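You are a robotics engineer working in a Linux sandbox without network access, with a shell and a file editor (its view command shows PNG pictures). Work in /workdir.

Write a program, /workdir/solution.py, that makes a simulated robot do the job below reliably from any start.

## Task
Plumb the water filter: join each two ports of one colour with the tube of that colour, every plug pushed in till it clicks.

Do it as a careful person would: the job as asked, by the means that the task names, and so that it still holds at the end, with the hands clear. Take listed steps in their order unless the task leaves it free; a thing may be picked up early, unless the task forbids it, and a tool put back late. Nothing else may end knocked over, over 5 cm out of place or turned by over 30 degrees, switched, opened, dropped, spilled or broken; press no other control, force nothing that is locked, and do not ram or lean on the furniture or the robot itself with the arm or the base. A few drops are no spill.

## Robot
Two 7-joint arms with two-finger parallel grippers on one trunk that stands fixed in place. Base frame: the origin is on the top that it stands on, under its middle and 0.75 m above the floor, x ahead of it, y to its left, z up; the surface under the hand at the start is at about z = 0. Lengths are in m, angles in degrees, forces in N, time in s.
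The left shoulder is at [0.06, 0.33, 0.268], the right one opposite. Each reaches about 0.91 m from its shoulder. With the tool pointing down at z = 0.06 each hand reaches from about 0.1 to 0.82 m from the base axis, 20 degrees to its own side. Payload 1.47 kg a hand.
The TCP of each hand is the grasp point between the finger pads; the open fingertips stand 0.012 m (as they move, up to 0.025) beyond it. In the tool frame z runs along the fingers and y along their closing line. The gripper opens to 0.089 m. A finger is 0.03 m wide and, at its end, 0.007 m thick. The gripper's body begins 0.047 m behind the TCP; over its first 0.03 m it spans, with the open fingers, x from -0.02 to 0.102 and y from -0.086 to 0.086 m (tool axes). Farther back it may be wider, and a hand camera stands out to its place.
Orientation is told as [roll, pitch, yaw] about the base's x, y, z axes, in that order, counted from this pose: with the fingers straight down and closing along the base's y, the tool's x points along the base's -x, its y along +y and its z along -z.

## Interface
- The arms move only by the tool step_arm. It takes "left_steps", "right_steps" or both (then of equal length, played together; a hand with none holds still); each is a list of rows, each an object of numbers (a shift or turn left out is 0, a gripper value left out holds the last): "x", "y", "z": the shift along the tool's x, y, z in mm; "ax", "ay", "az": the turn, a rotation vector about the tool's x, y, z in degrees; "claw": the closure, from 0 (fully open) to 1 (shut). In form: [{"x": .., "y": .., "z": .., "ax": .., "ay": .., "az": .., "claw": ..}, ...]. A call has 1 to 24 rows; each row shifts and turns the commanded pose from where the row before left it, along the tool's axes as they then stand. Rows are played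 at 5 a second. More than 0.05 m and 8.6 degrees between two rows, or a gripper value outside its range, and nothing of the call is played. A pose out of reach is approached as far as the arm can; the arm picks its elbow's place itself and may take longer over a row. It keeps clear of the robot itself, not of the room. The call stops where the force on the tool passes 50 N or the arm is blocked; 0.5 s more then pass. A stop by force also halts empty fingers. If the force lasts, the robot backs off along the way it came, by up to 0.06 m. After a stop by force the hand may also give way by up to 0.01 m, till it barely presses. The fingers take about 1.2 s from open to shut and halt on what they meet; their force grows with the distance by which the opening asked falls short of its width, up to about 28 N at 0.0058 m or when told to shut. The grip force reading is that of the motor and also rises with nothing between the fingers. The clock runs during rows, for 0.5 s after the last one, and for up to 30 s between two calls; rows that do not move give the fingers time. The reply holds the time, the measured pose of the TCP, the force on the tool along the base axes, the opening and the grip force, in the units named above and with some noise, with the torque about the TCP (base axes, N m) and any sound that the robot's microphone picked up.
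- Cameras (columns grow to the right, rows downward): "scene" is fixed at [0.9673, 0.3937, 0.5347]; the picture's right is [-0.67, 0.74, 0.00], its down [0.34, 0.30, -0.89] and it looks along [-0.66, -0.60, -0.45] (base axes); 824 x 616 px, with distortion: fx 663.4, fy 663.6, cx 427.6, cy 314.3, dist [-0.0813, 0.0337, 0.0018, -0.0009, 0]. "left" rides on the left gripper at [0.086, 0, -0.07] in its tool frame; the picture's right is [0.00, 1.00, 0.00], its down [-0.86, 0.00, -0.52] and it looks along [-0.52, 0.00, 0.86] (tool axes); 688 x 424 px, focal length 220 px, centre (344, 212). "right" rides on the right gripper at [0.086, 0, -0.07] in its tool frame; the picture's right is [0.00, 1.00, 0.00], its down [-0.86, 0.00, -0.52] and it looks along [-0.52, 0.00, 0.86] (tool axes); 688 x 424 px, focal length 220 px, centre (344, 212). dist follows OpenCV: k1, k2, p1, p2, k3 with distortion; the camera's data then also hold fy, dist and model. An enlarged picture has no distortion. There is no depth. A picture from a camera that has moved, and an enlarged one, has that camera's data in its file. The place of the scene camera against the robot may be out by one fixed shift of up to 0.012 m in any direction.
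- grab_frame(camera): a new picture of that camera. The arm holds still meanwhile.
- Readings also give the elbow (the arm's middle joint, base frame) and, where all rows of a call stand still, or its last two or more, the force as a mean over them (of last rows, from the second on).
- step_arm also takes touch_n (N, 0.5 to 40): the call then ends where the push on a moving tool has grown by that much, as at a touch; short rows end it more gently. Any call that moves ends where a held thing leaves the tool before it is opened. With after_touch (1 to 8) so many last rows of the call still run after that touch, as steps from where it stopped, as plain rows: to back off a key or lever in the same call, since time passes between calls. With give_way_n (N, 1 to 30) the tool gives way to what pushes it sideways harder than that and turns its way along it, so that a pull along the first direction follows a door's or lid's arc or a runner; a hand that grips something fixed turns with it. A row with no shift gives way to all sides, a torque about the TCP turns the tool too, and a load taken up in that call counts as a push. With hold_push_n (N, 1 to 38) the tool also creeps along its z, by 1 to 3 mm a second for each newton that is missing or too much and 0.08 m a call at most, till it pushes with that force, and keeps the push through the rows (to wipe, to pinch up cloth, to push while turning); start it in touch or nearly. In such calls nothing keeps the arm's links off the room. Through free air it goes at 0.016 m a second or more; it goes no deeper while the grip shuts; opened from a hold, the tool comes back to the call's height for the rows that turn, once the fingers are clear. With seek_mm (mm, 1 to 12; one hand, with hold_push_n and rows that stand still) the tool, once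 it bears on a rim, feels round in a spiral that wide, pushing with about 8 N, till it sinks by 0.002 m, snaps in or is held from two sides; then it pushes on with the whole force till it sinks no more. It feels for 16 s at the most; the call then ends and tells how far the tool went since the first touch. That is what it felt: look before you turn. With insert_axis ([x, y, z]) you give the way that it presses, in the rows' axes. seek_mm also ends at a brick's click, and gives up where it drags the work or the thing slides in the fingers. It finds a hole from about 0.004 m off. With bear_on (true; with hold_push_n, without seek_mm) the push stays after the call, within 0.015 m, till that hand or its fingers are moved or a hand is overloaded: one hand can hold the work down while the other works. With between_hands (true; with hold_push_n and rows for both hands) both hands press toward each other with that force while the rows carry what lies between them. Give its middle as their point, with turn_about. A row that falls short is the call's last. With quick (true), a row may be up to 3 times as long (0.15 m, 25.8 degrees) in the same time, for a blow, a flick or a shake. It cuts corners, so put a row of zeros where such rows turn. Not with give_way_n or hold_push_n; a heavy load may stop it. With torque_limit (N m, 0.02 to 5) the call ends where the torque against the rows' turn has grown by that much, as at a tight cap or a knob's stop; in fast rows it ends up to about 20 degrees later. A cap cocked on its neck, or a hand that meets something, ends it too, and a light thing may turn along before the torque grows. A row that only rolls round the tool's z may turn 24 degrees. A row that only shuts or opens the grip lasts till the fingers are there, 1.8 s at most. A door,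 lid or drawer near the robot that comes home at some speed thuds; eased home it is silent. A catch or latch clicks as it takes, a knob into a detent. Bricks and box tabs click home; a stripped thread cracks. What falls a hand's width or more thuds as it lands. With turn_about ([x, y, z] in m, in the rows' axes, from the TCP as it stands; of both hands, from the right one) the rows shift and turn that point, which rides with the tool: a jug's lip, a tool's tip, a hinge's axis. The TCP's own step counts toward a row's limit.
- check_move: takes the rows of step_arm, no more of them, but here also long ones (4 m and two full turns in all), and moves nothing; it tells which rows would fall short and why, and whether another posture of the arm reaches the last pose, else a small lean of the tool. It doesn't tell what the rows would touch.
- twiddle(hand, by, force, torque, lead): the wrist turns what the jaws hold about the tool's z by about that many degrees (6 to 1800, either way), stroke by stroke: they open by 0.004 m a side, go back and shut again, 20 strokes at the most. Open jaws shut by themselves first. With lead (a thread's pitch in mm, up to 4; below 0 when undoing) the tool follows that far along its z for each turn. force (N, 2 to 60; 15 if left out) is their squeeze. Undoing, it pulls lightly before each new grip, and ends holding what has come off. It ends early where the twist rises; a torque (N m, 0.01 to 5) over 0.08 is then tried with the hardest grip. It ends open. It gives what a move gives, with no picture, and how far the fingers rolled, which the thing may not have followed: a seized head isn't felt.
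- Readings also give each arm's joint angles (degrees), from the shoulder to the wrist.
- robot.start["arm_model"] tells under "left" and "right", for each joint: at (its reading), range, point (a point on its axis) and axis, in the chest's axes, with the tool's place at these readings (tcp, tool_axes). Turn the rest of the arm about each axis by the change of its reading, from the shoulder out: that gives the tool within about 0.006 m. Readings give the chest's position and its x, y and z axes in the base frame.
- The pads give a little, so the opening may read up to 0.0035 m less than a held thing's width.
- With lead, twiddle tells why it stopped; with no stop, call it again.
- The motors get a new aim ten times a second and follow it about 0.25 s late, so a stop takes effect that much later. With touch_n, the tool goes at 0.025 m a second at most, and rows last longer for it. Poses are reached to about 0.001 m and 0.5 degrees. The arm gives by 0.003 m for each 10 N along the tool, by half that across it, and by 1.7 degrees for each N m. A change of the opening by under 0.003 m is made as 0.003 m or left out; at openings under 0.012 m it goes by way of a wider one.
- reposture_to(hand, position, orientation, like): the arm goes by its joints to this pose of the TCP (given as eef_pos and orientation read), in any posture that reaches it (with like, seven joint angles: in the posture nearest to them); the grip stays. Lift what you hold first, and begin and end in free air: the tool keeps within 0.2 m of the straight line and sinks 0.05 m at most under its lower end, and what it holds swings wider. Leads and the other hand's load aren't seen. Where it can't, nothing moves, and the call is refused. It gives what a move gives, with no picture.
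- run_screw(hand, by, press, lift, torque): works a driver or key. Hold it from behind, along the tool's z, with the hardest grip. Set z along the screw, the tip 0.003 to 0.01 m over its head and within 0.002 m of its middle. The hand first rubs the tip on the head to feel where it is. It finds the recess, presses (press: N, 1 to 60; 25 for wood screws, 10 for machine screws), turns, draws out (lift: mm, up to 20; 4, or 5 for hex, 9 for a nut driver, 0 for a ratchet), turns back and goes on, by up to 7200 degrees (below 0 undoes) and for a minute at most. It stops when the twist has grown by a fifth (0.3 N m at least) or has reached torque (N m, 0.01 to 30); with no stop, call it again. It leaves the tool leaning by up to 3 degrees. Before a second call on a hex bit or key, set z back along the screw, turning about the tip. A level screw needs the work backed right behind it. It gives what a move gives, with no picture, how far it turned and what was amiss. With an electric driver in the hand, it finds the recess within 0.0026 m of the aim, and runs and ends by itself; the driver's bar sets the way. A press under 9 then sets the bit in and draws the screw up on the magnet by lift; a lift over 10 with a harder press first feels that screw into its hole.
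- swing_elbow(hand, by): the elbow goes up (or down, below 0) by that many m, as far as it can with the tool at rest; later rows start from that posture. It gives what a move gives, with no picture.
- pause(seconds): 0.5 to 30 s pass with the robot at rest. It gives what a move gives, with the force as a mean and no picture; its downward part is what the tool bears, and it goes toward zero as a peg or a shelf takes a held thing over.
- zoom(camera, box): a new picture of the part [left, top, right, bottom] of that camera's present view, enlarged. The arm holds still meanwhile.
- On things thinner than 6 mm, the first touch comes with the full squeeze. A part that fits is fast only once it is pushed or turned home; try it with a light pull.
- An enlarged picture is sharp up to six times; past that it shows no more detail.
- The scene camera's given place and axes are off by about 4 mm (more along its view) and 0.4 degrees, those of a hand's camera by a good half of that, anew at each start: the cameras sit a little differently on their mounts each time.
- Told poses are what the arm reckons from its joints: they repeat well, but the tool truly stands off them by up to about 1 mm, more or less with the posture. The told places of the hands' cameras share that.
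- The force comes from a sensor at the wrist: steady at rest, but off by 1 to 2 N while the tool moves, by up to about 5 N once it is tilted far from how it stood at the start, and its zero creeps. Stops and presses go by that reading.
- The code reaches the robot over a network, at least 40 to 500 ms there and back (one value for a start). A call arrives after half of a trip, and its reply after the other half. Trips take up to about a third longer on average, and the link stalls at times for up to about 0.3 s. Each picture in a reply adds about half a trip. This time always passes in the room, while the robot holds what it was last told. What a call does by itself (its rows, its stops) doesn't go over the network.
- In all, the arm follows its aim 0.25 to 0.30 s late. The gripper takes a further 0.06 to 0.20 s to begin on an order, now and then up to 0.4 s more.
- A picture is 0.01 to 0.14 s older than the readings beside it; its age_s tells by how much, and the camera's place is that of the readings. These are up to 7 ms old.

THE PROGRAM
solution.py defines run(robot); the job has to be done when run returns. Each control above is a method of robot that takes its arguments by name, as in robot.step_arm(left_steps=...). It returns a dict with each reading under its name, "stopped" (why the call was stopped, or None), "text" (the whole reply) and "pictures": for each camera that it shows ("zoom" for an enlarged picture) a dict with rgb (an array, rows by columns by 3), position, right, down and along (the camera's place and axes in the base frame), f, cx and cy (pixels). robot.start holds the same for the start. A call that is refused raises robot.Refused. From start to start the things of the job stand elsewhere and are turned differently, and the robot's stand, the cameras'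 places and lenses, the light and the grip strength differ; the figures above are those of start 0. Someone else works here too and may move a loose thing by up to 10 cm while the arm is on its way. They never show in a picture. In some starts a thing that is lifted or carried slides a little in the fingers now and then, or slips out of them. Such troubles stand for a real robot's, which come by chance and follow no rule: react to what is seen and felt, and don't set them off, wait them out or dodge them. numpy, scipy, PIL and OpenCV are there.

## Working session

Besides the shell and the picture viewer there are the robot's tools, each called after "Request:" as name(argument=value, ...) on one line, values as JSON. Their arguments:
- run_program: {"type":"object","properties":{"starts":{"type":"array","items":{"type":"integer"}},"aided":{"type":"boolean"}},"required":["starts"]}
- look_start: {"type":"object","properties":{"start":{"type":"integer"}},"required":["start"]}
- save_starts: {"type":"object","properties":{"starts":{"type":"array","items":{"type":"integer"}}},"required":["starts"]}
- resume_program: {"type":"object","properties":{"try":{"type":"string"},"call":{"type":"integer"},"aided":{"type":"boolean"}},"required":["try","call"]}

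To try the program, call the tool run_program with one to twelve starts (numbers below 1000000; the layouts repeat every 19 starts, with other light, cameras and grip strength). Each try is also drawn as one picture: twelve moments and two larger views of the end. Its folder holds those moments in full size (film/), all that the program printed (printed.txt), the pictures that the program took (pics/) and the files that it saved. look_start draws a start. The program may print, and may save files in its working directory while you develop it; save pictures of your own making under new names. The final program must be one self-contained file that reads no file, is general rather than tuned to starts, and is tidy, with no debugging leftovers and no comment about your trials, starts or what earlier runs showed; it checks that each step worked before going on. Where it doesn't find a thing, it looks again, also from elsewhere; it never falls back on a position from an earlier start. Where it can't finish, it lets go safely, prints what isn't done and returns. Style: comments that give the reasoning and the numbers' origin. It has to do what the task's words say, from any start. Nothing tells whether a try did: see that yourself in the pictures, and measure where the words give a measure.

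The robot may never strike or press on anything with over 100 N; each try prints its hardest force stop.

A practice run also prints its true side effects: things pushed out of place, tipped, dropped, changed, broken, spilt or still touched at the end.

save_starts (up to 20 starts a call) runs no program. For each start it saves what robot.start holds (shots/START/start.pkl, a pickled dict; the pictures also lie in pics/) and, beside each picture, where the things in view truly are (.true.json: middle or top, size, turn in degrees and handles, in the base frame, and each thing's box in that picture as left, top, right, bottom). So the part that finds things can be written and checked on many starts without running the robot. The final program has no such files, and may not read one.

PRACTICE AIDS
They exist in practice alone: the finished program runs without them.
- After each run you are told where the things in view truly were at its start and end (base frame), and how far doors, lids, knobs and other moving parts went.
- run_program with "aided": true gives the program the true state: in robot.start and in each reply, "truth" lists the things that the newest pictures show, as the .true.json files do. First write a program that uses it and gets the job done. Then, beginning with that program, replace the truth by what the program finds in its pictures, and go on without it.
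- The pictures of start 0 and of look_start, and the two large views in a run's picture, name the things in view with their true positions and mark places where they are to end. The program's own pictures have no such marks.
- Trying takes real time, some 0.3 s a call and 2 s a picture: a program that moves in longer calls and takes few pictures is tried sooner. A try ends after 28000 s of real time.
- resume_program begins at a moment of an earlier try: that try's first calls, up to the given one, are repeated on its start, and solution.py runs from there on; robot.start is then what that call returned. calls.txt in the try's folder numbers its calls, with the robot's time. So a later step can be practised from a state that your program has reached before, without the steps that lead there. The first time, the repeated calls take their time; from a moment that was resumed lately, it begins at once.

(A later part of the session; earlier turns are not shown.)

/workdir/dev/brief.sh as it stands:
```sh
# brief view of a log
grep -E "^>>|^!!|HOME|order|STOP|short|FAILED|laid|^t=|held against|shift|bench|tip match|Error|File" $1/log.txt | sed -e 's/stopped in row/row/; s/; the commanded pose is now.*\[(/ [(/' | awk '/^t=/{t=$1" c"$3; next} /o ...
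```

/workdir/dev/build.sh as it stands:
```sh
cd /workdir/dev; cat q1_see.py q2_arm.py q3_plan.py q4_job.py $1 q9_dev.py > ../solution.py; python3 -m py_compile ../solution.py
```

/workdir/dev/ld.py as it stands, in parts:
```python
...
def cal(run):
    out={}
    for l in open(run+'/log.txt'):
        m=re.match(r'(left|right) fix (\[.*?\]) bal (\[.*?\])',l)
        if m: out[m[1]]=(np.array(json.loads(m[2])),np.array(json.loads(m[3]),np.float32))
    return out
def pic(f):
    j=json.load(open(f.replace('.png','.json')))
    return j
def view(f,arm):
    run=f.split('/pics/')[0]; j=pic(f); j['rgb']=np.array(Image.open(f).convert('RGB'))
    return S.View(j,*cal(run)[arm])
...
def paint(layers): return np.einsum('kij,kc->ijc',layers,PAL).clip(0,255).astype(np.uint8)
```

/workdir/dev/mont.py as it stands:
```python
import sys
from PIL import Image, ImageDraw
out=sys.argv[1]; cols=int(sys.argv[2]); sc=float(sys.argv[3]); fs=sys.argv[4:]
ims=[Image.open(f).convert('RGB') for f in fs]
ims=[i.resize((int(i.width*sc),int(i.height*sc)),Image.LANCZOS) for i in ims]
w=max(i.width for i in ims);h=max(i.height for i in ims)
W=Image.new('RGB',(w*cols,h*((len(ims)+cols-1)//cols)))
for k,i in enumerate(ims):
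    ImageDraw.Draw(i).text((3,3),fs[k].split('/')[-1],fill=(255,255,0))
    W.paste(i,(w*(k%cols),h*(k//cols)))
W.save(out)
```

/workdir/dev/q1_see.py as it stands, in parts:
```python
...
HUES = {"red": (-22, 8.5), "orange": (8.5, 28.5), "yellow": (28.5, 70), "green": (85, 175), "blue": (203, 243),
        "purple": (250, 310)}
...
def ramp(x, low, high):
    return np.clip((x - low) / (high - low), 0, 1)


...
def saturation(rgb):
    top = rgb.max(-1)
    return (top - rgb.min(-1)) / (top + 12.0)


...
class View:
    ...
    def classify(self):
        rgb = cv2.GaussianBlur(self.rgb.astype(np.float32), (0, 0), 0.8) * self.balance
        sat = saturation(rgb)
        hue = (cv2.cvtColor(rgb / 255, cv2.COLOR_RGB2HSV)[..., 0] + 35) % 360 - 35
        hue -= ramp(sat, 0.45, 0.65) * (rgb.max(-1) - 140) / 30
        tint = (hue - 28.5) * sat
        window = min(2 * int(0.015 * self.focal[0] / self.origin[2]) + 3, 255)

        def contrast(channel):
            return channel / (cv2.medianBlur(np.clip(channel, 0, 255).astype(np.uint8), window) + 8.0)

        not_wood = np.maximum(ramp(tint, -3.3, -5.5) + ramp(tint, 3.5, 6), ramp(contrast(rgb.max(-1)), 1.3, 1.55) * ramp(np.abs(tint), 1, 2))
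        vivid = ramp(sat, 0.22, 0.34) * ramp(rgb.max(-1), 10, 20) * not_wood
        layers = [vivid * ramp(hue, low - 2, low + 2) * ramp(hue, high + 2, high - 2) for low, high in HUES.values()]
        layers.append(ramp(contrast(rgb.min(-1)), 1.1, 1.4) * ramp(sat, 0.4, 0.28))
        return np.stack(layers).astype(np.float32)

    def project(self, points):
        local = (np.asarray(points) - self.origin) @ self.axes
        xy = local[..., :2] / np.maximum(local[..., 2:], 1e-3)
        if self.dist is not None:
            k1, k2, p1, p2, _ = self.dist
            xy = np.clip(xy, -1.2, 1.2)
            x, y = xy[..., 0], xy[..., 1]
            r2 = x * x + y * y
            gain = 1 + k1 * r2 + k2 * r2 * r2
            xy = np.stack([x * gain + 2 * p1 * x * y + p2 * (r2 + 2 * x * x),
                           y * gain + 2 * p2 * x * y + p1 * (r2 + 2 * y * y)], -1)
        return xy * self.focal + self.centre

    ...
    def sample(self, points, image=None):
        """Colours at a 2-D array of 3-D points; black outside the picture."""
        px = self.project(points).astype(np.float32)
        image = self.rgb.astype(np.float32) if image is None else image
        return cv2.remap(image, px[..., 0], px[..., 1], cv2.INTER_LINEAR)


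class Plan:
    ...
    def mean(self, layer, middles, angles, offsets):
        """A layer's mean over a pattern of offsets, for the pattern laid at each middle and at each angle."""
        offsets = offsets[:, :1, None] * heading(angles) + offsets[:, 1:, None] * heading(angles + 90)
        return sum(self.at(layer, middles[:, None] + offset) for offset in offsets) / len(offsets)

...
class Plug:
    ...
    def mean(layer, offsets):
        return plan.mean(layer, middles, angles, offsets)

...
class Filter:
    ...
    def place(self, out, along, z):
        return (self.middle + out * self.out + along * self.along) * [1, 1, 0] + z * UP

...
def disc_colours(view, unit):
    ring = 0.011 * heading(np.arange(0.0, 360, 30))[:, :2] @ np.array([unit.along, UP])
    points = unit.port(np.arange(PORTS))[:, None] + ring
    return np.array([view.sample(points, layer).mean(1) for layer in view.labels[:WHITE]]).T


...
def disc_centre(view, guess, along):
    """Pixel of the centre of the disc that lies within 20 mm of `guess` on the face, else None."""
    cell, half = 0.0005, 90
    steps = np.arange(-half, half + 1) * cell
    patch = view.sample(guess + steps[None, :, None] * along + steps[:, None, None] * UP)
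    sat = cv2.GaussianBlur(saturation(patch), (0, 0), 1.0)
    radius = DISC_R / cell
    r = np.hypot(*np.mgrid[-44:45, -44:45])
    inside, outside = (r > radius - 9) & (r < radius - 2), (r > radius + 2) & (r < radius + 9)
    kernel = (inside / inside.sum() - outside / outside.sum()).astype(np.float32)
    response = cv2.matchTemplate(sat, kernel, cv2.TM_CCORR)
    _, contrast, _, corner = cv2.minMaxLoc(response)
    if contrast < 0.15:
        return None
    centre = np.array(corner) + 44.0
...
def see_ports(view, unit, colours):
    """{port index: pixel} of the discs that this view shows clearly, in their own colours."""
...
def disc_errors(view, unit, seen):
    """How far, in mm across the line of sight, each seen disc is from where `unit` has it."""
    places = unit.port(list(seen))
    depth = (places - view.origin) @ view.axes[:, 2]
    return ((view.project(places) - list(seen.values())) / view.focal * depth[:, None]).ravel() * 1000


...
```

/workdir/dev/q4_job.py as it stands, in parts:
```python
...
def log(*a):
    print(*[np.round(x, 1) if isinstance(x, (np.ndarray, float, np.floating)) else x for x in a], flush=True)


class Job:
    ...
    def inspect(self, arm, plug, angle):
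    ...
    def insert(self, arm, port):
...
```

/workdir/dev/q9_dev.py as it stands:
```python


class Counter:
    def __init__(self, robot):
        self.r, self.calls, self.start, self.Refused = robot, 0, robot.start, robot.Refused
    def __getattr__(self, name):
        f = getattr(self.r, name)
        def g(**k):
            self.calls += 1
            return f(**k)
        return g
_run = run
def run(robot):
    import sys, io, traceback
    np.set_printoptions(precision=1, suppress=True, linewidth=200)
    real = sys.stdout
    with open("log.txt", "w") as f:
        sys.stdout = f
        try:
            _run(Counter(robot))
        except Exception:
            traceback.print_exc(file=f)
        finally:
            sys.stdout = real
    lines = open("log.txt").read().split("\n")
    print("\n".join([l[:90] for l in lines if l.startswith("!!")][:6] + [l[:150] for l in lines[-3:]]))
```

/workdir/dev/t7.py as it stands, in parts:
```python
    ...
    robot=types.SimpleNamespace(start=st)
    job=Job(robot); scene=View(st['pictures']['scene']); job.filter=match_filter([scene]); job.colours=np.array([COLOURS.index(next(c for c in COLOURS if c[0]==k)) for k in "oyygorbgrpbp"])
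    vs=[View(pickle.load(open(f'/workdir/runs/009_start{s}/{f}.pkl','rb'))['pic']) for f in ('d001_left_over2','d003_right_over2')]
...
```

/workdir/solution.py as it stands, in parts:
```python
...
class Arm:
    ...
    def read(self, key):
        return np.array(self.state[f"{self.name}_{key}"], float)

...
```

```bash
cd /workdir; cat > dev/t11.py <<'E'
import glob,re,collections
rows=collections.defaultdict(list)
for f in sorted(glob.glob('runs/021_start*/log.txt')):
    port=None; re_=False
    for l in open(f):
        if l.startswith('>>'):
            re_='recheck' in l
            m=re.search(r'to (\d+)$',l.strip()); port=int(m.group(1)) if m else None
        if l.strip().startswith('push') and not re_:
            t=[x.rstrip('*').split(':') for x in l.split('side')[0].split()[1:]]
            rows[port].append((max(float(b) for a,b in t), float(t[-1][0]), 'FAILED' in l, f[5:16]))
            if 'FAILED' in l or float(t[-1][0])>15.5: print(f[5:16],port,l.strip()[:210])
for p in sorted(rows): print(p,len(rows[p]),sorted(int(r[0]) for r in rows[p]))
E
python3 dev/t11.py
```

```text
021_start41 0 push -0.8:0 1.2:-0 1.9:3 4.3:3 5.2:5 5.7:7 8.5:6 8.9:10 8.9:11 8.9:14 9.6:16 10.3:19 11.2:21 13.0:22 13.8:22 16.3:21* side [21.   0.9  0.9]
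021_start43 3 push -0.7:-0 0.9:0 1.7:3 3.5:5 4.7:6 5.3:8 7.8:6 7.9:10 8.0:13 9.1:16 9.7:19 10.2:21 11.6:21 15.6:18* side [17.9 -1.4  0.5]
021_start43 7 push -0.4:-0 0.7:-0 2.1:2 2.9:4 5.4:4 5.9:5 6.4:7 8.8:7 9.6:8 9.5:11 9.6:13 9.6:15 10.1:17 10.5:19 11.0:21 11.5:23 11.7:25 12.3:26 18.1:22* side [21.4 -2.5  1.9]
021_start43 4 push -1.0:0 0.5:1 0.6:4 2.1:6 4.5:5 5.5:6 8.3:5 8.4:7 8.5:11 9.6:13 10.1:15 10.7:17 10.9:19 15.6:16* side [15.8  0.3  1.2]
021_start43 0 push -1.4:0 0.8:-0 1.8:3 1.7:6 1.7:9 1.7:13 side [12.4 -3.1 -3.2] FAILED
021_start43 1 push -0.5:0 1.0:0 1.4:4 1.5:8 1.4:12 side [12.  -0.4 -3.9] FAILED
021_start43 1 push -1.0:0 -0.2:2 -0.3:7 -0.2:11 side [11.1 -1.1 -1.9] FAILED
021_start49 6 push -1.4:0 0.6:0 2.8:1 2.8:4 4.8:3 5.8:5 7.9:5 9.4:6 9.4:9 9.5:11 10.3:13 10.6:14 12.5:14 16.6:12* side [12.   0.5  1.9]
021_start51 10 push -0.4:0 1.3:1 2.2:2 3.0:3 3.6:5 7.0:4 7.8:6 8.2:8 8.2:12 8.4:13 8.6:17 9.1:19 9.5:23 16.0:12* side [12.4  0.6  2.8]
021_start54 4 push -1.5:0 0.9:0 2.1:2 3.5:3 4.8:4 6.6:6 8.3:5 8.5:8 8.6:12 8.6:13 9.3:16 10.3:18 11.3:18 15.6:15* side [15.5 -0.3  1.2]
021_start54 5 push -1.4:0 0.9:-0 2.3:2 4.7:3 5.4:4 6.0:6 9.6:3 9.7:6 10.4:8 10.8:10 11.2:12 12.1:15 12.5:17 16.1:13* side [13.2  0.6  0.2]
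021_start56 11 push -1.0:0 0.9:0 1.0:4 1.2:7 1.3:11 side [11.2  0.  -4.4] FAILED
021_start56 10 push -0.8:-0 0.1:2 1.1:4 1.2:9 5.4:4 6.0:6 9.2:4 9.9:7 10.7:10 11.0:11 11.1:15 11.6:19 11.7:20 12.0:22 16.6:20* side [20.3  1.  -1.7]
021_start56 2 push -0.9:0 1.2:0 1.6:3 2.1:7 5.4:5 6.1:7 8.2:5 9.0:7 9.8:11 10.2:13 10.9:15 12.0:17 15.9:13* side [13.2  1.4  0.9]
0 11 [13, 13, 14, 15, 15, 15, 17, 17, 19, 22, 24]
1 12 [11, 12, 13, 14, 14, 14, 15, 15, 17, 19, 20, 26]
2 10 [14, 14, 14, 14, 14, 15, 15, 16, 16, 17]
3 11 [13, 13, 13, 14, 14, 15, 15, 15, 17, 18, 21]
4 10 [13, 15, 15, 15, 16, 17, 18, 19, 20, 22]
5 10 [14, 15, 15, 15, 15, 15, 16, 16, 17, 22]
6 10 [14, 14, 14, 14, 15, 15, 15, 15, 15, 17]
7 10 [15, 15, 15, 16, 16, 17, 18, 19, 21, 26]
8 13 [13, 14, 14, 15, 15, 15, 15, 16, 16, 17, 17, 20, 22]
9 14 [13, 13, 13, 14, 14, 14, 14, 14, 15, 15, 15, 15, 16, 17]
10 10 [14, 14, 14, 15, 19, 20, 20, 22, 23, 23]
11 16 [11, 13, 13, 13, 14, 15, 15, 15, 15, 15, 16, 17, 17, 19, 19, 21]
```

```bash
cd /workdir; python3 dev/mont.py /tmp/m123.png 2 0.8 runs/021_start49/pics/783_left.png runs/021_start49/pics/905_left.png runs/021_start55/pics/032_zoom.png runs/021_start55/pics/033_zoom.png; cat dev/ld.py; grep -B3 -A3 "FAILED" runs/021_start43/log.txt | grep -v recheck | grep -B3 -A3 "push -" | grep "in hand\|push\|off\|filter" | cut -c1-170 | head -30
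```

```text
import sys,json,re,glob
sys.path.insert(0,'/workdir')
import numpy as np, cv2
from PIL import Image
import solution as S
def cal(run):
    out={}
    for l in open(run+'/log.txt'):
        m=re.match(r'(left|right) fix (\[.*?\]) bal (\[.*?\])',l)
        if m: out[m[1]]=(np.array(json.loads(m[2])),np.array(json.loads(m[3]),np.float32))
    return out
def pic(f):
    j=json.load(open(f.replace('.png','.json')))
    return j
def view(f,arm):
    run=f.split('/pics/')[0]; j=pic(f); j['rgb']=np.array(Image.open(f).convert('RGB'))
    return S.View(j,*cal(run)[arm])
PAL=np.array([(255,0,0),(255,140,0),(255,255,0),(0,200,0),(0,80,255),(200,0,255),(255,255,255)],float)
def paint(layers): return np.einsum('kij,kc->ijc',layers,PAL).clip(0,255).astype(np.uint8)
   filter [283.3  54.4  41.5] -2.6 [2] rms um 69 
   in hand [-7.2  0.1 17.3] tip moved [-1.9 -0.1  1.3] match 90 gap 12.9
   push -1.4:0 0.8:-0 1.8:3 1.7:6 1.7:9 1.7:13 side [12.4 -3.1 -3.2] FAILED
   offset [-1.7  0.4  0.9]
   in hand [-5.4  0.  16.4] tip moved [1.9 0.1 0.7] match 93 gap 12.9
   push -1.1:0 0.4:2 0.9:5 3.7:4 4.5:5 5.1:8 7.0:7 8.0:9 8.1:13 8.3:16 8.5:17 9.5:20 10.0:21 10.5:24 14.9:19* side [19.2  0.5  2.2] 
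   filter [283.8  54.2  41.3] -2.6 [2] rms um 11 
   in hand [-6.1 -0.  18.5] tip moved [-0.2  0.   0.2] match 93 gap 14.1
   off [array([-0.2,  0.3, -0.7])]
   push -0.5:0 1.0:0 1.4:4 1.5:8 1.4:12 side [12.  -0.4 -3.9] FAILED
   offset [-1.4  0.4  1.3]
   in hand [-4.7  0.5 17.8] tip moved [ 1.5 -0.6  0.7] match 91 gap 14.1
   push -1.0:0 -0.2:2 -0.3:7 -0.2:11 side [11.1 -1.1 -1.9] FAILED
   offset [0.2 0.9 1.3]
   filter [283.5  54.2  41.6] -2.6 [2] rms um 20 
   in hand [-5.   0.2 17.5] tip moved [-0.4  0.3  0.3] match 95 gap 13.5
```

View /tmp/m123.png

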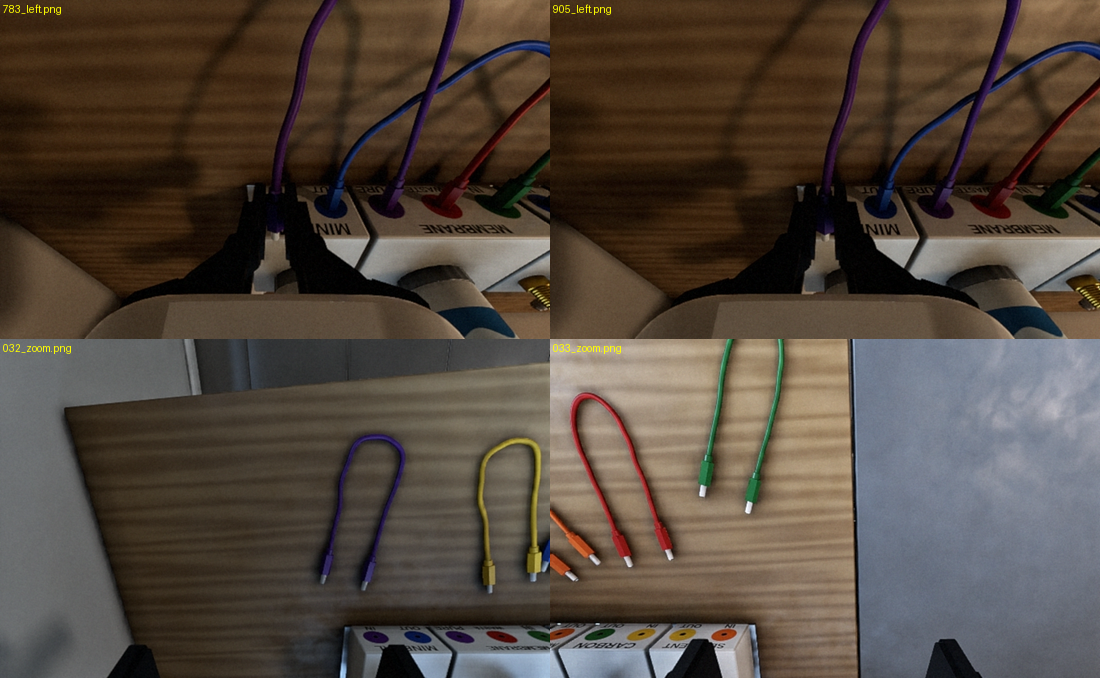

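```bash
cd /workdir; cat > dev/t12.py <<'E'
import sys; sys.path.insert(0,'dev')
from ld import *
np.set_printoptions(precision=2,suppress=True,linewidth=200)
cols=np.array(['roygbp'.index(c) for c in 'oyygorbgrpbp'])
v=view('runs/021_start49/pics/783_left.png','left')
u=S.Filter(.3176,-.0714,-2.3,.0415)
sh=S.disc_colours(v,u)
out=[]
for i in range(6,12):
    ray=v.origin-u.port(i)
    print(i, sh[i], 'cos',ray@u.out/np.linalg.norm(ray), S.disc_centre(v,u.port(i),u.along))
    steps=np.arange(-90,91)*.0005
    p=v.sample(u.port(i)+steps[None,:,None]*u.along+steps[::-1,None,None]*S.UP)
    out.append(np.r_[np.clip(p*2,0,255),np.repeat(S.saturation(p)[...,None]*255,3,2)])
Image.fromarray(np.concatenate(out,1).astype(np.uint8)).save('/tmp/m124.png')
E
python3 dev/t12.py; grep -c "filter not seen" runs/021_start*/log.txt runs/018_start*/log.txt | tr '\n' ' '; grep -h "filter \[" runs/021_start*/log.txt | grep -o "\[[0-9]*\] rms" | sort | uniq -c
```

```text
6 [0.   0.   0.   0.   0.14 0.01] cos 0.39911220375395834 None
7 [0.   0.   0.   0.28 0.   0.  ] cos 0.461957491451279 None
8 [0.99 0.   0.   0.   0.   0.  ] cos 0.5384497738574183 [551.28 256.57]
9 [0.   0.   0.   0.   0.   0.44] cos 0.6240947998224359 None
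10 [0.   0.   0.   0.   0.78 0.  ] cos 0.6999966971716192 None
11 [0.   0.   0.   0.   0.   0.04] cos 0.7314010290102348 None
runs/021_start38/log.txt:1 runs/021_start41/log.txt:0 runs/021_start43/log.txt:0 runs/021_start44/log.txt:0 runs/021_start46/log.txt:0 runs/021_start48/log.txt:0 runs/021_start49/log.txt:4 runs/021_start51/log.txt:0 runs/021_start52/log.txt:0 runs/021_start54/log.txt:4 runs/021_start55/log.txt:0 runs/021_start56/log.txt:0 runs/018_start0/log.txt:0 runs/018_start10/log.txt:0 runs/018_start12/log.txt:0 runs/018_start13/log.txt:0 runs/018_start15/log.txt:0 runs/018_start16/log.txt:0 runs/018_start17/log.txt:0 runs/018_start18/log.txt:0 runs/018_start4/log.txt:0 runs/018_start6/log.txt:0 runs/018_start7/log.txt:0 runs/018_start8/log.txt:0      11 [2] rms
     31 [3] rms
     66 [4] rms
     68 [5] rms
     56 [6] rms
     40 [7] rms
     29 [8] rms
```

View /tmp/m124.png

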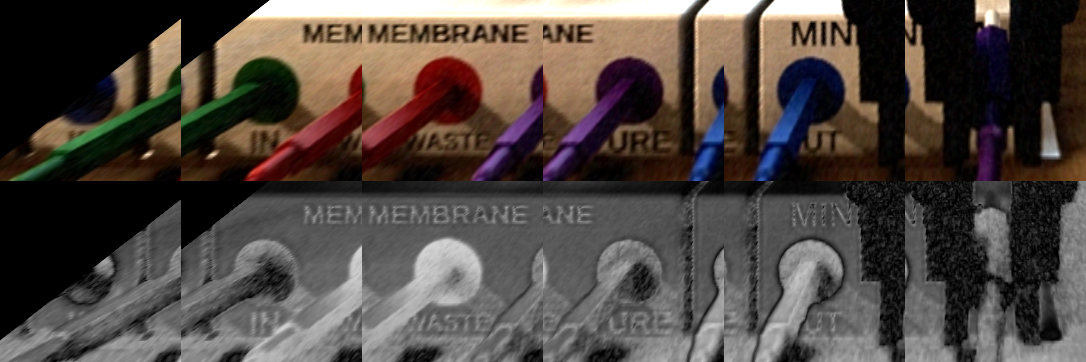

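```bash
cd /workdir; cp solution.py dev/sol_021.py; python3 - <<'E'
p='dev/q1_see.py'; s=open(p).read()
old='''    sat = cv2.GaussianBlur(saturation(patch), (0, 0), 1.0)
'''
new='''    whiteness = patch.min(-1)
    low, high = np.quantile(whiteness, (0.6, 0.9))
    face = patch[(whiteness >= low) & (whiteness <= high)].mean(0) + 1
    patch *= face.max() / face
    sat = cv2.GaussianBlur(saturation(patch), (0, 0), 1.0)
'''
assert old in s
s=s.replace(old,new); open(p,'w').write(s)
E
sh dev/build.sh; cat > dev/t13.py <<'E'
import sys; sys.path.insert(0,'dev')
from ld import *
import sol_021 as O
from scipy.optimize import least_squares
np.set_printoptions(precision=2,suppress=True,linewidth=200)
cols=np.array(['roygbp'.index(c) for c in 'oyygorbgrpbp'])
def fit(v,u,seen):
    if len(seen)<2: return None,0
    r=least_squares(lambda p: np.r_[S.disc_errors(v,S.Filter(*p),seen),(p[3]-.041)/.003,(p[2]-u.angle)/3],[*u.middle[:2],u.angle,.041],loss='soft_l1',f_scale=.5,x_scale=[.001,.001,.1,.001])
    return S.Filter(*r.x), r.fun[:-2].std()
for run in sorted(glob.glob('runs/021_start*')):
    m=[l for l in open(run+'/log.txt') if l.startswith('cal')][-1]
    x=[float(t) for t in re.findall(r'-?[\d.]+',m.split('um')[1])]
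    u=S.Filter(x[1]/1000,x[2]/1000,x[4],x[3]/1000)
    rows=[]
    for f in sorted(glob.glob(run+'/pics/*t.png'),key=lambda f:int(f.split('/')[-1].split('_')[0]))[10:]:
        v=view(f,f.split('_')[-1][:-4])
        a,b=O.see_ports(v,u,cols),S.see_ports(v,u,cols)
        (ua,ra),(ub,rb)=fit(v,u,a),fit(v,u,b)
        k=np.argmin(np.linalg.norm(u.port(np.arange(12))-v.origin,axis=1))
        d=(ub.port(k)-ua.port(k))*1000 if ua and ub else np.zeros(3)
        rows.append((len(a),len(b),ra,rb,*d))
        u=ub or u
    if rows:
        r=np.array(rows); print(run[-7:],len(r),'n old',r[:,0].mean().round(1),r[:,0].min(),'new',r[:,1].mean().round(1),r[:,1].min(),'rms',r[:,2:4].mean(0),'diff mean',r[:,4:].mean(0),'max',np.abs(r[:,4:]).max(0))
E
python3 dev/t13.py
```

```text
start38 26 n old 5.8 1.0 new 5.9 3.0 rms [0.05 0.05] diff mean [-0. -0. -0.] max [0.12 0.06 0.11]
start41 38 n old 5.2 2.0 new 5.5 2.0 rms [0.1 0.1] diff mean [-0.01 -0.01 -0.01] max [0.13 0.13 0.12]
start43 38 n old 4.2 2.0 new 4.5 2.0 rms [0.09 0.09] diff mean [0.03 0.02 0.03] max [0.6  0.34 0.33]
start44 26 n old 5.6 3.0 new 5.6 3.0 rms [0.08 0.08] diff mean [-0.  0.  0.] max [0.02 0.02 0.02]
start46 17 n old 4.8 3.0 new 4.9 3.0 rms [0.05 0.04] diff mean [0.01 0.01 0.01] max [0.1  0.07 0.05]
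start48 26 n old 5.7 3.0 new 5.7 3.0 rms [0.05 0.05] diff mean [ 0.   -0.01  0.  ] max [0.04 0.09 0.09]
start49 27 n old 3.7 1.0 new 5.0 3.0 rms [0.05 0.08] diff mean [-0.   -0.02 -0.02] max [0.56 0.42 0.28]
start51 26 n old 5.5 3.0 new 5.5 3.0 rms [0.06 0.06] diff mean [ 0.   -0.01  0.  ] max [0.09 0.08 0.06]
start52 26 n old 5.8 3.0 new 5.8 3.0 rms [0.07 0.07] diff mean [-0. -0. -0.] max [0.1  0.06 0.11]
start54 29 n old 5.6 2.0 new 5.6 2.0 rms [0.1 0.1] diff mean [-0.01  0.   -0.  ] max [0.11 0.03 0.06]
start56 26 n old 5.1 3.0 new 5.4 3.0 rms [0.06 0.07] diff mean [-0.02 -0.01 -0.01] max [0.22 0.11 0.14]
```

```bash
cd /workdir; for s in 43 41; do sh dev/brief.sh runs/021_start$s | sed -e 's/push 1[23][^;]*;//g; s/held against a pull[^;]*;/held;/g; s/\[ [a-z0-9 ]* \]//' | cut -c1-200; done
```

```text
 bench [ 755. -450.] next table z 25.2;
t=64 c37  >> y d92 s204 a10 q0.99 right cost 0.08 to [  85.  -481.3]; z 26.0;
t=135 c64  >> p d128 s349 a30 q0.97 left cost -0.35 to 9; !! the plug is no longer where it was seen;
t=158 c79  >> p d101 s401 a29 q0.96 left cost -0.35 to 11; HOME 11; >> recheck 11 left;  z 25.1;
t=341 c174  >> p d58 s239 a9 q0.97 left cost -0.36 to 9; HOME 9; >> recheck 9 left;  held;
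t=508 c265  >> p d50 s308 a-31 q0.97 left cost -0.29 to 11; HOME 11;
t=590 c316  >> o d113 s18 a19 q0.98 right cost 0.07 to [  85.  -542.3]; !! the plug is no longer where it was seen;
t=614 c331  >> o d135 s-40 a14 q0.99 right cost 0.07 to [  85.  -612.2]; !! the plug is no longer where it was seen;
t=638 c346  >> o d115 s19 a15 q0.98 right cost 0.67 to [  85.  -541.9]; !! the plug is no longer where it was seen;
t=664 c362  >> o d134 s-41 a15 q0.99 right cost 0.67 to [  85.  -612.1]; !! the plug is no longer where it was seen;
t=686 c377  >> tug o d169 s-32 a12 q0.93 left; shift to 85.0 367.8; z 25.3;
t=756 c405  >> b d70 s107 a-1 q0.95 left cost -0.35 to 6; HOME 6;
t=846 c452  >> b d46 s128 a-26 q0.97 left cost -0.36 to 10; HOME 10;
t=927 c501  >> r d87 s-105 a9 q0.97 right cost -0.33 to 8; HOME 8; >> recheck 8 left;  z 25.4;
t=1089 c590  >> r d64 s141 a-1 q0.95 left cost -0.31 to 8; tip match 91.3 [-6.4  1.2  4.6]; z 36.9; !! the plug has slid in the fingers;
t=1158 c622  >> r d55 s113 a-1 q0.98 left cost -0.23 to 8; HOME 8; >> recheck 8 left;  z 25.4;
t=1305 c704  >> r d59 s144 a-2 q0.97 left cost -0.36 to 8; HOME 8; >> recheck 8 left;  held;
t=1447 c783  >> r d80 s16 a47 q0.98 left cost 0.03 to 5; HOME 5;
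t=1515 c826  >> g d111 s-293 a-13 q0.98 right cost -0.36 to 3; HOME 3;
t=1602 c873  >> g d35 s-62 a-17 q0.94 right cost -0.05 to 7; HOME 7;
t=1679 c921  >> stem o d101 s381 a17 q0.97 left to 85.0 -189.7; !! the plug is no longer where it was seen;
t=1701 c936  >> stem o d106 s359 a2 q0.95 left to 85.0 440.0; z 28.6;
t=1768 c965  >> o d117 s441 a2 q0.98 left cost -0.35 to 4; HOME 4;
t=1864 c1015  >> o d49 s-190 a27 q0.97 right cost -0.30 to 0; push -1.4:0 0.8:-0 1.8:3 1.7:6 1.7:9 1.7:13 side [12.4 -3.1 -3.2] FAILED; HOME 0;
t=1966 c1079  >> y d86 s-417 a-13 q0.97 right cost -0.36 to 2; STOP row 3 (right hand): the held thing left the tool [('right', array([ 356.4, -366.4,  152. ]), array([-0.1,; !! the tube slipped from 
t=2003 c1100  >> y d82 s-423 a2 q0.98 right cost -0.36 to 2; HOME 2;
t=2102 c1152  >> y d81 s-340 a47 q0.98 right cost -0.10 to 1; push -0.5:0 1.0:0 1.4:4 1.5:8 1.4:12 side [12.  -0.4 -3.9] FAILED; push -1.0:0 -0.2:2 -0.3:7 -0.2:11 side [11.1 -1.1 -1.9] FAILED; HOME 1;
 bench [ 745. -450.] next table z 25.1;
t=60 c37  >> y d93 s193 a-15 q0.98 right cost 0.07 to [  85.  -478.7]; STOP row 6 (right hand): the held thing left the tool [('right', array([395.2, 141.1, 103.6]), array([ 0. ,  0; !! row 6 (right h
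t=94 c58  >> y d108 s251 a-15 q0.98 left cost 0.29 to [ 85.  551.2]; z 27.3;
t=156 c85  >> p d131 s419 a-25 q0.97 left cost -0.35 to 11; HOME 11; >> recheck 11 left;  z 26.9;
t=327 c183  >> p d64 s227 a15 q0.91 left cost -0.36 to 9; HOME 9; >> recheck 9 left;  z 33.0;
t=491 c277  >> p d57 s294 a-15 q0.95 left cost -0.36 to 11; HOME 11; >> recheck 11 left;  z 26.9;
t=659 c375  >> p d63 s226 a15 q0.93 left cost -0.36 to 9; HOME 9; >> recheck 9 left;  held;
t=810 c466  >> p d48 s308 a-30 q0.93 left cost -0.36 to 11; HOME 11;
t=887 c518  >> r d55 s-86 a20 q0.96 right cost 0.14 to [  85. -290.]; z 26.3;
t=945 c544  >> b d53 s81 a5 q0.97 left cost -0.35 to 6; HOME 6;
t=1019 c588  >> b d51 s134 a-30 q0.97 left cost -0.35 to 10; HOME 10;
t=1096 c640  >> o d183 s-16 a-135 q0.98 left cost 0.31 to [135.  359.9]; z 27.3;
t=1161 c668  >> r d77 s-290 a5 q0.96 right cost -0.35 to 8; HOME 8; >> recheck 8 left;  z 27.0;
t=1301 c750  >> r d57 s143 a-0 q0.94 left cost -0.35 to 8; HOME 8; >> recheck 8 left;  held;
t=1423 c822  >> r d75 s14 a44 q0.96 right cost 0.05 to 5; !! a finger came down on something;
t=1451 c840  >> tug r d121 s61 a44 q0.81 left; shift [55.  0.] cost 0.8;
t=1488 c863  >> r d107 s8 a59 q0.98 right cost -0.28 to 5; HOME 5;
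t=1546 c903  >> g d195 s-255 a14 q0.98 right cost -0.35 to 3; HOME 3;
t=1624 c948  >> g d30 s-62 a-16 q0.98 right cost -0.10 to 7; HOME 7;
t=1685 c990  >> o d139 s425 a-6 q0.98 left cost -0.35 to 4; HOME 4;
t=1767 c1036  >> o d57 s-197 a34 q0.98 right cost -0.36 to 0; HOME 0;
t=1849 c1092  >> y d90 s477 a10 q0.99 left cost 0.58 to [ 160.  -110.8]; z 28.0;
t=1910 c1119  >> y d159 s-45 a-11 q0.96 right cost 0.10 to 2; HOME 2;
t=2009 c1174  >> y d78 s-332 a44 q0.97 right cost -0.02 to 1; HOME 1;
```

```bash
cd /workdir; cat > dev/t14.py <<'E'
import sys; sys.path.insert(0,'dev')
from ld import *
# out run call arm ...
def bycall(run,call):
    pics=[l for l in open(run+'/calls.txt') if 'zoom' in l or 'grab' in l]
    fs=sorted([f for f in glob.glob(run+'/pics/*.png') if not f.split('/')[-1].startswith('000')],key=lambda f:int(f.split('/')[-1].split('_')[0]))
    k=next(i for i,l in enumerate(pics) if int(l.split()[0])>=call)
    return fs[k]
if __name__=='__main__':
    out=[]
    for a in sys.argv[2:]:
        run,call,arm=a.split(':'); f=bycall('runs/'+run,int(call)); print(f)
        v=view(f,{'l':'left','r':'right'}[arm])
        out.append(np.concatenate([cv2.resize(x,(550,340)) for x in (v.rgb,paint(v.labels))],1))
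    Image.fromarray(np.concatenate(out,0)).save(sys.argv[1])
E
head -5 runs/021_start43/log.txt; python3 dev/t14.py /tmp/m125.png 021_start43:66:l 021_start43:318:r 021_start43:333:r 021_start43:923:l
```

```text
oyygorbgrpbp
left fix [0.00086, 0.00211, -0.00405, 0.00487, 0.0, 0.00193] bal [0.967, 0.988, 1.082]
cal [8, 6, 6, 5] rms um 101.7 [295.7  50.1  40.7] -4.7
right fix [0.00052, 0.00175, -0.00113, 0.00175, 0.00311, 0.00369] bal [0.947, 0.995, 1.116]
cal [11, 7, 6, 6] rms um 145.2 [298.1  48.7  41.3] -4.7
runs/021_start43/pics/089_zoom.png
runs/021_start43/pics/365_zoom.png
runs/021_start43/pics/381_zoom.png
runs/021_start43/pics/990_zoom.png
```

View /tmp/m125.png

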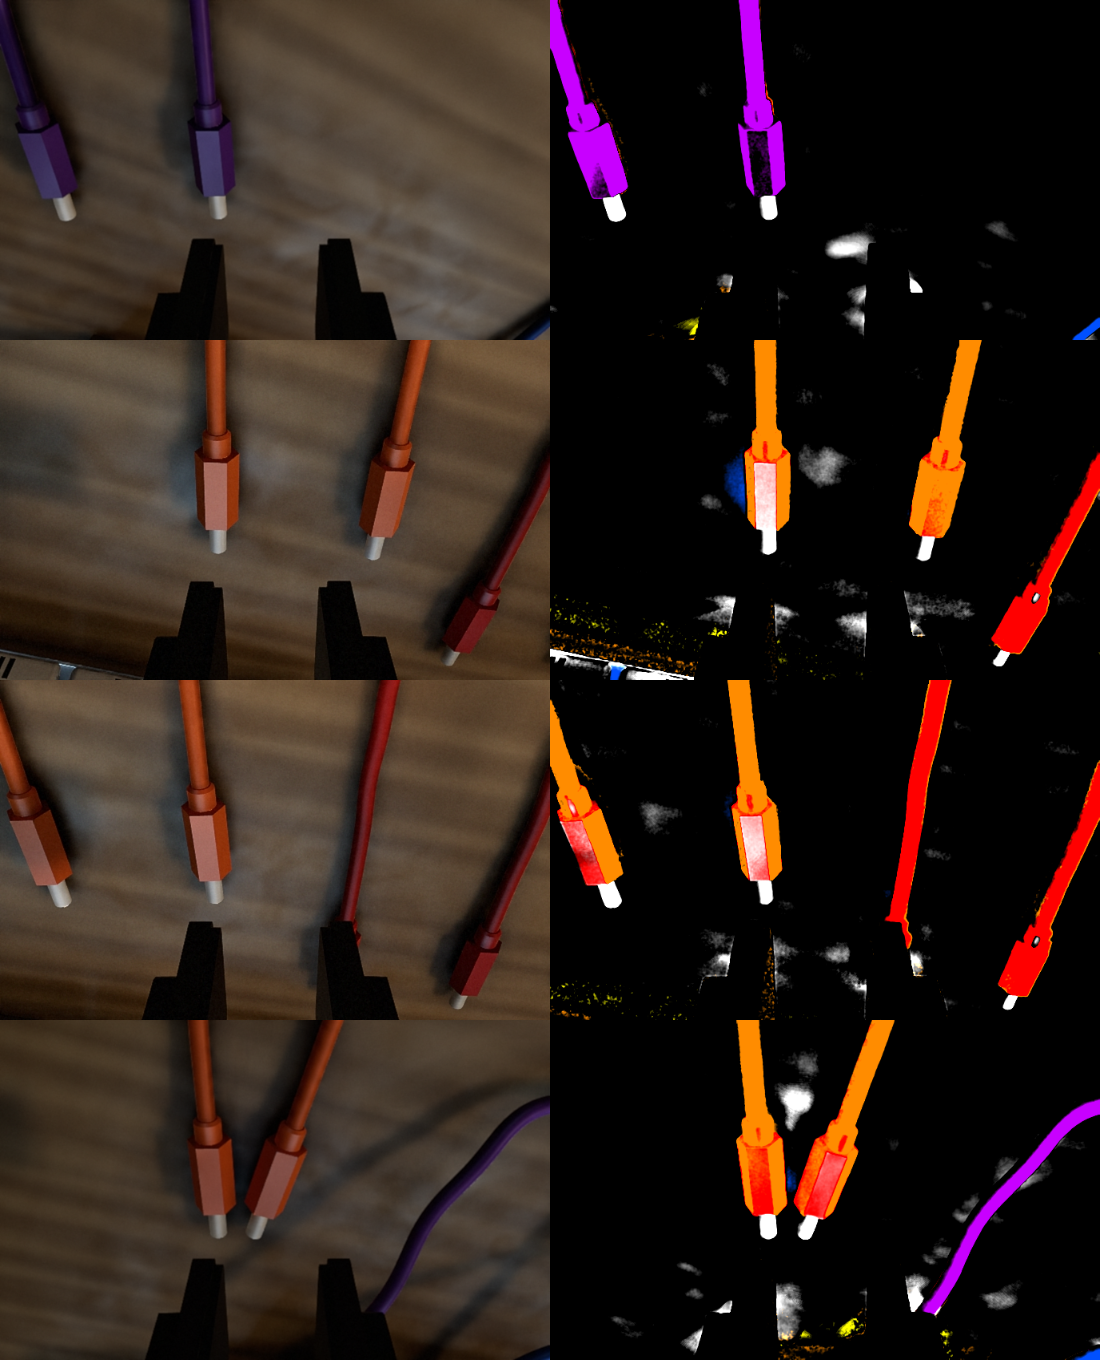

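```bash
cd /workdir; python3 - <<'E'
p='dev/q1_see.py'; s=open(p).read()
old=s[s.index("        layers = [vivid * ramp(hue"):s.index("    def project(")]
new='''        paints = np.array([vivid * ramp(hue, low - 2, low + 2) * ramp(hue, high + 2, high - 2) for low, high in HUES.values()])
        bar = np.ones((1, window // 3 | 1), np.uint8)
        glints = np.array([cv2.morphologyEx(paint, cv2.MORPH_CLOSE, bar) - paint for paint in paints]) * not_wood * ramp(sat, 0.58, 0.48)
        white = ramp(contrast(rgb.min(-1)), 1.1, 1.4) * ramp(sat, 0.4, 0.28)
        return np.stack([*(paints * (1 - glints.max(0) + glints) + glints), white]).astype(np.float32)

'''
s=s.replace(old,new); open(p,'w').write(s)
E
sh dev/build.sh; python3 dev/t14.py /tmp/m126.png 021_start43:66:l 021_start43:318:r 021_start43:923:l 021_start43:315:r >/dev/null
cat > dev/t15.py <<'E'
import sys; sys.path.insert(0,'dev')
from ld import *
import ld, t14, sol_021 as O
np.set_printoptions(precision=1,suppress=True,linewidth=200)
def insp(M,files,arm,run,u,c,d,s,a):
    vs=[]
    for f in files:
        j=pic(f); j['rgb']=np.array(Image.open(f).convert('RGB')); vs.append(M.View(j,*cal(run)[arm]))
    job=M.Job.__new__(M.Job); job.filter=M.Filter(*u); job.tubes=[]; job.joined=set(); job.close_views=lambda *a: vs
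    M.log=lambda *a:None
    p=M.Plug(c,job.filter.place(d,s,M.REST_Z),u[2]+a)
    try: return job.inspect(None,p,0)
    except M.Retry: return None
for run in sys.argv[1:]:
    res=[]
    for l in open(run+'/log.txt'):
        m=re.match(r'   filter \[(.*?)\] (\S+) \[\d+, \d+\]',l)
        if m: x=[float(t) for t in m[1].split()]; u=(x[0]/1000,x[1]/1000,float(m[2]))
        m=re.match(r't=\d+ call (\d+)',l)
        if m: call=int(m[1])
        m=re.match(r'>> (?:stem )?(\w) d(\S+) s(\S+) a(\S+) q\S+ (left|right)',l)
        if m:
            f=t14.bycall(run,call+1); n=int(f.split('/')[-1].split('_')[0])
            g=[h for k in (1,2,3,4) for h in glob.glob(f'{run}/pics/{n+k:03d}_zoom.png')][0]
            A,B=(insp(M,[f,g],m[5],run,u,'roygbp'.index(m[1]),float(m[2])/1000,float(m[3])/1000,float(m[4])) for M in (O,S))
            if A is None or B is None or np.linalg.norm(A.middle-B.middle)>.0012 or abs(A.score-B.score)>.08:
                print('  ',run[-2:],call,m[1],*[p and (np.round(p.middle*1000,1),round(p.angle),round(p.pitch),round(p.score,2)) for p in (A,B)])
            if A and B: res.append((A.score,B.score,np.linalg.norm(A.middle-B.middle)*1000))
    print(run,len(res),np.round(np.mean(res,0),3).tolist(),np.round(np.min(res,0),2).tolist(),flush=True)
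E
(python3 dev/t15.py runs/021_start43 runs/021_start49 runs/021_start44 > /tmp/o1.txt 2>&1 &  python3 dev/t15.py runs/021_start51 runs/021_start54 runs/021_start38 runs/021_start55 > /tmp/o2.txt 2>&1; wait); cat /tmp/o1.txt /tmp/o2.txt
```

```text
   43 64 p None (array([454.2, 387.2,   6.1]), 26, 2, np.float64(0.95))
   43 79 p (array([428.5, 441.6,   6.2]), 26, 1, np.float64(0.66)) (array([428.2, 441.5,   6.3]), 26, 2, np.float64(0.94))
   43 316 o None (array([416.8,  58.5,   6.6]), 12, 0, np.float64(0.92))
   43 331 o None (array([428.4,  -0.6,   6.5]), 12, 0, np.float64(0.94))
   43 346 o None (array([417.4,  58.6,   7.4]), 12, 0, np.float64(0.94))
   43 362 o None (array([428.5,  -0.7,   6.4]), 12, 0, np.float64(0.91))
   43 501 r (array([375.6, -61.8,   6.7]), 6, 0, np.float64(0.82)) (array([375.5, -61.8,   6.8]), 6, 0, np.float64(0.97))
   43 826 g (array([ 380.2, -241.7,    7.7]), -15, 4, np.float64(0.78)) (array([ 380.3, -241.6,    7.7]), -15, 4, np.float64(0.88))
   43 921 o None (array([401.1, 432.8,   6.2]), 16, -1, np.float64(0.93))
   43 936 o (array([401.1, 432.4,   6.6]), 15, -1, np.float64(0.79)) (array([405.6, 410. ,   7.1]), -3, 0, np.float64(0.85))
runs/021_start43 19 [0.899, 0.94, 1.275] [0.66, 0.85, 0.0]
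runs/021_start49 19 [0.936, 0.937, 0.063] [0.73, 0.74, 0.0]
   44 64 p (array([432. , 394.3,  10.5]), -43, -5, np.float64(0.93)) (array([432.6, 393.7,  11.5]), -43, -5, np.float64(0.93))
   44 91 p (array([416.9, 270.6,  13.3]), 38, -3, np.float64(0.92)) (array([419.2, 273.5,  16.8]), 42, -3, np.float64(0.92))
runs/021_start44 16 [0.956, 0.956, 0.427] [0.92, 0.92, 0.0]
runs/021_start51 17 [0.967, 0.967, 0.052] [0.94, 0.94, 0.0]
   54 302 g (array([368.3,  54.1,   6.9]), -25, 0, np.float64(0.86)) (array([368.3,  54.1,   6.9]), -25, 0, np.float64(0.95))
   54 804 p (array([525.5, 396.2,   9.3]), -29, 1, np.float64(0.88)) (array([526.4, 395.5,  10.5]), -29, 1, np.float64(0.88))
   54 831 p (array([406. , 472.3,   7.1]), 1, 0, np.float64(0.96)) (array([406.9, 472.1,   8.2]), 1, 1, np.float64(0.92))
runs/021_start54 20 [0.943, 0.948, 0.21] [0.86, 0.88, 0.01]
   38 646 p (array([401.4, 161.3,   5.9]), -25, 0, np.float64(0.86)) (array([401.3, 161.3,   6. ]), -25, 0, np.float64(0.96))
runs/021_start38 14 [0.938, 0.946, 0.049] [0.86, 0.89, 0.0]
runs/021_start55 1 [0.899, 0.974, 0.014] [0.9, 0.97, 0.01]
```

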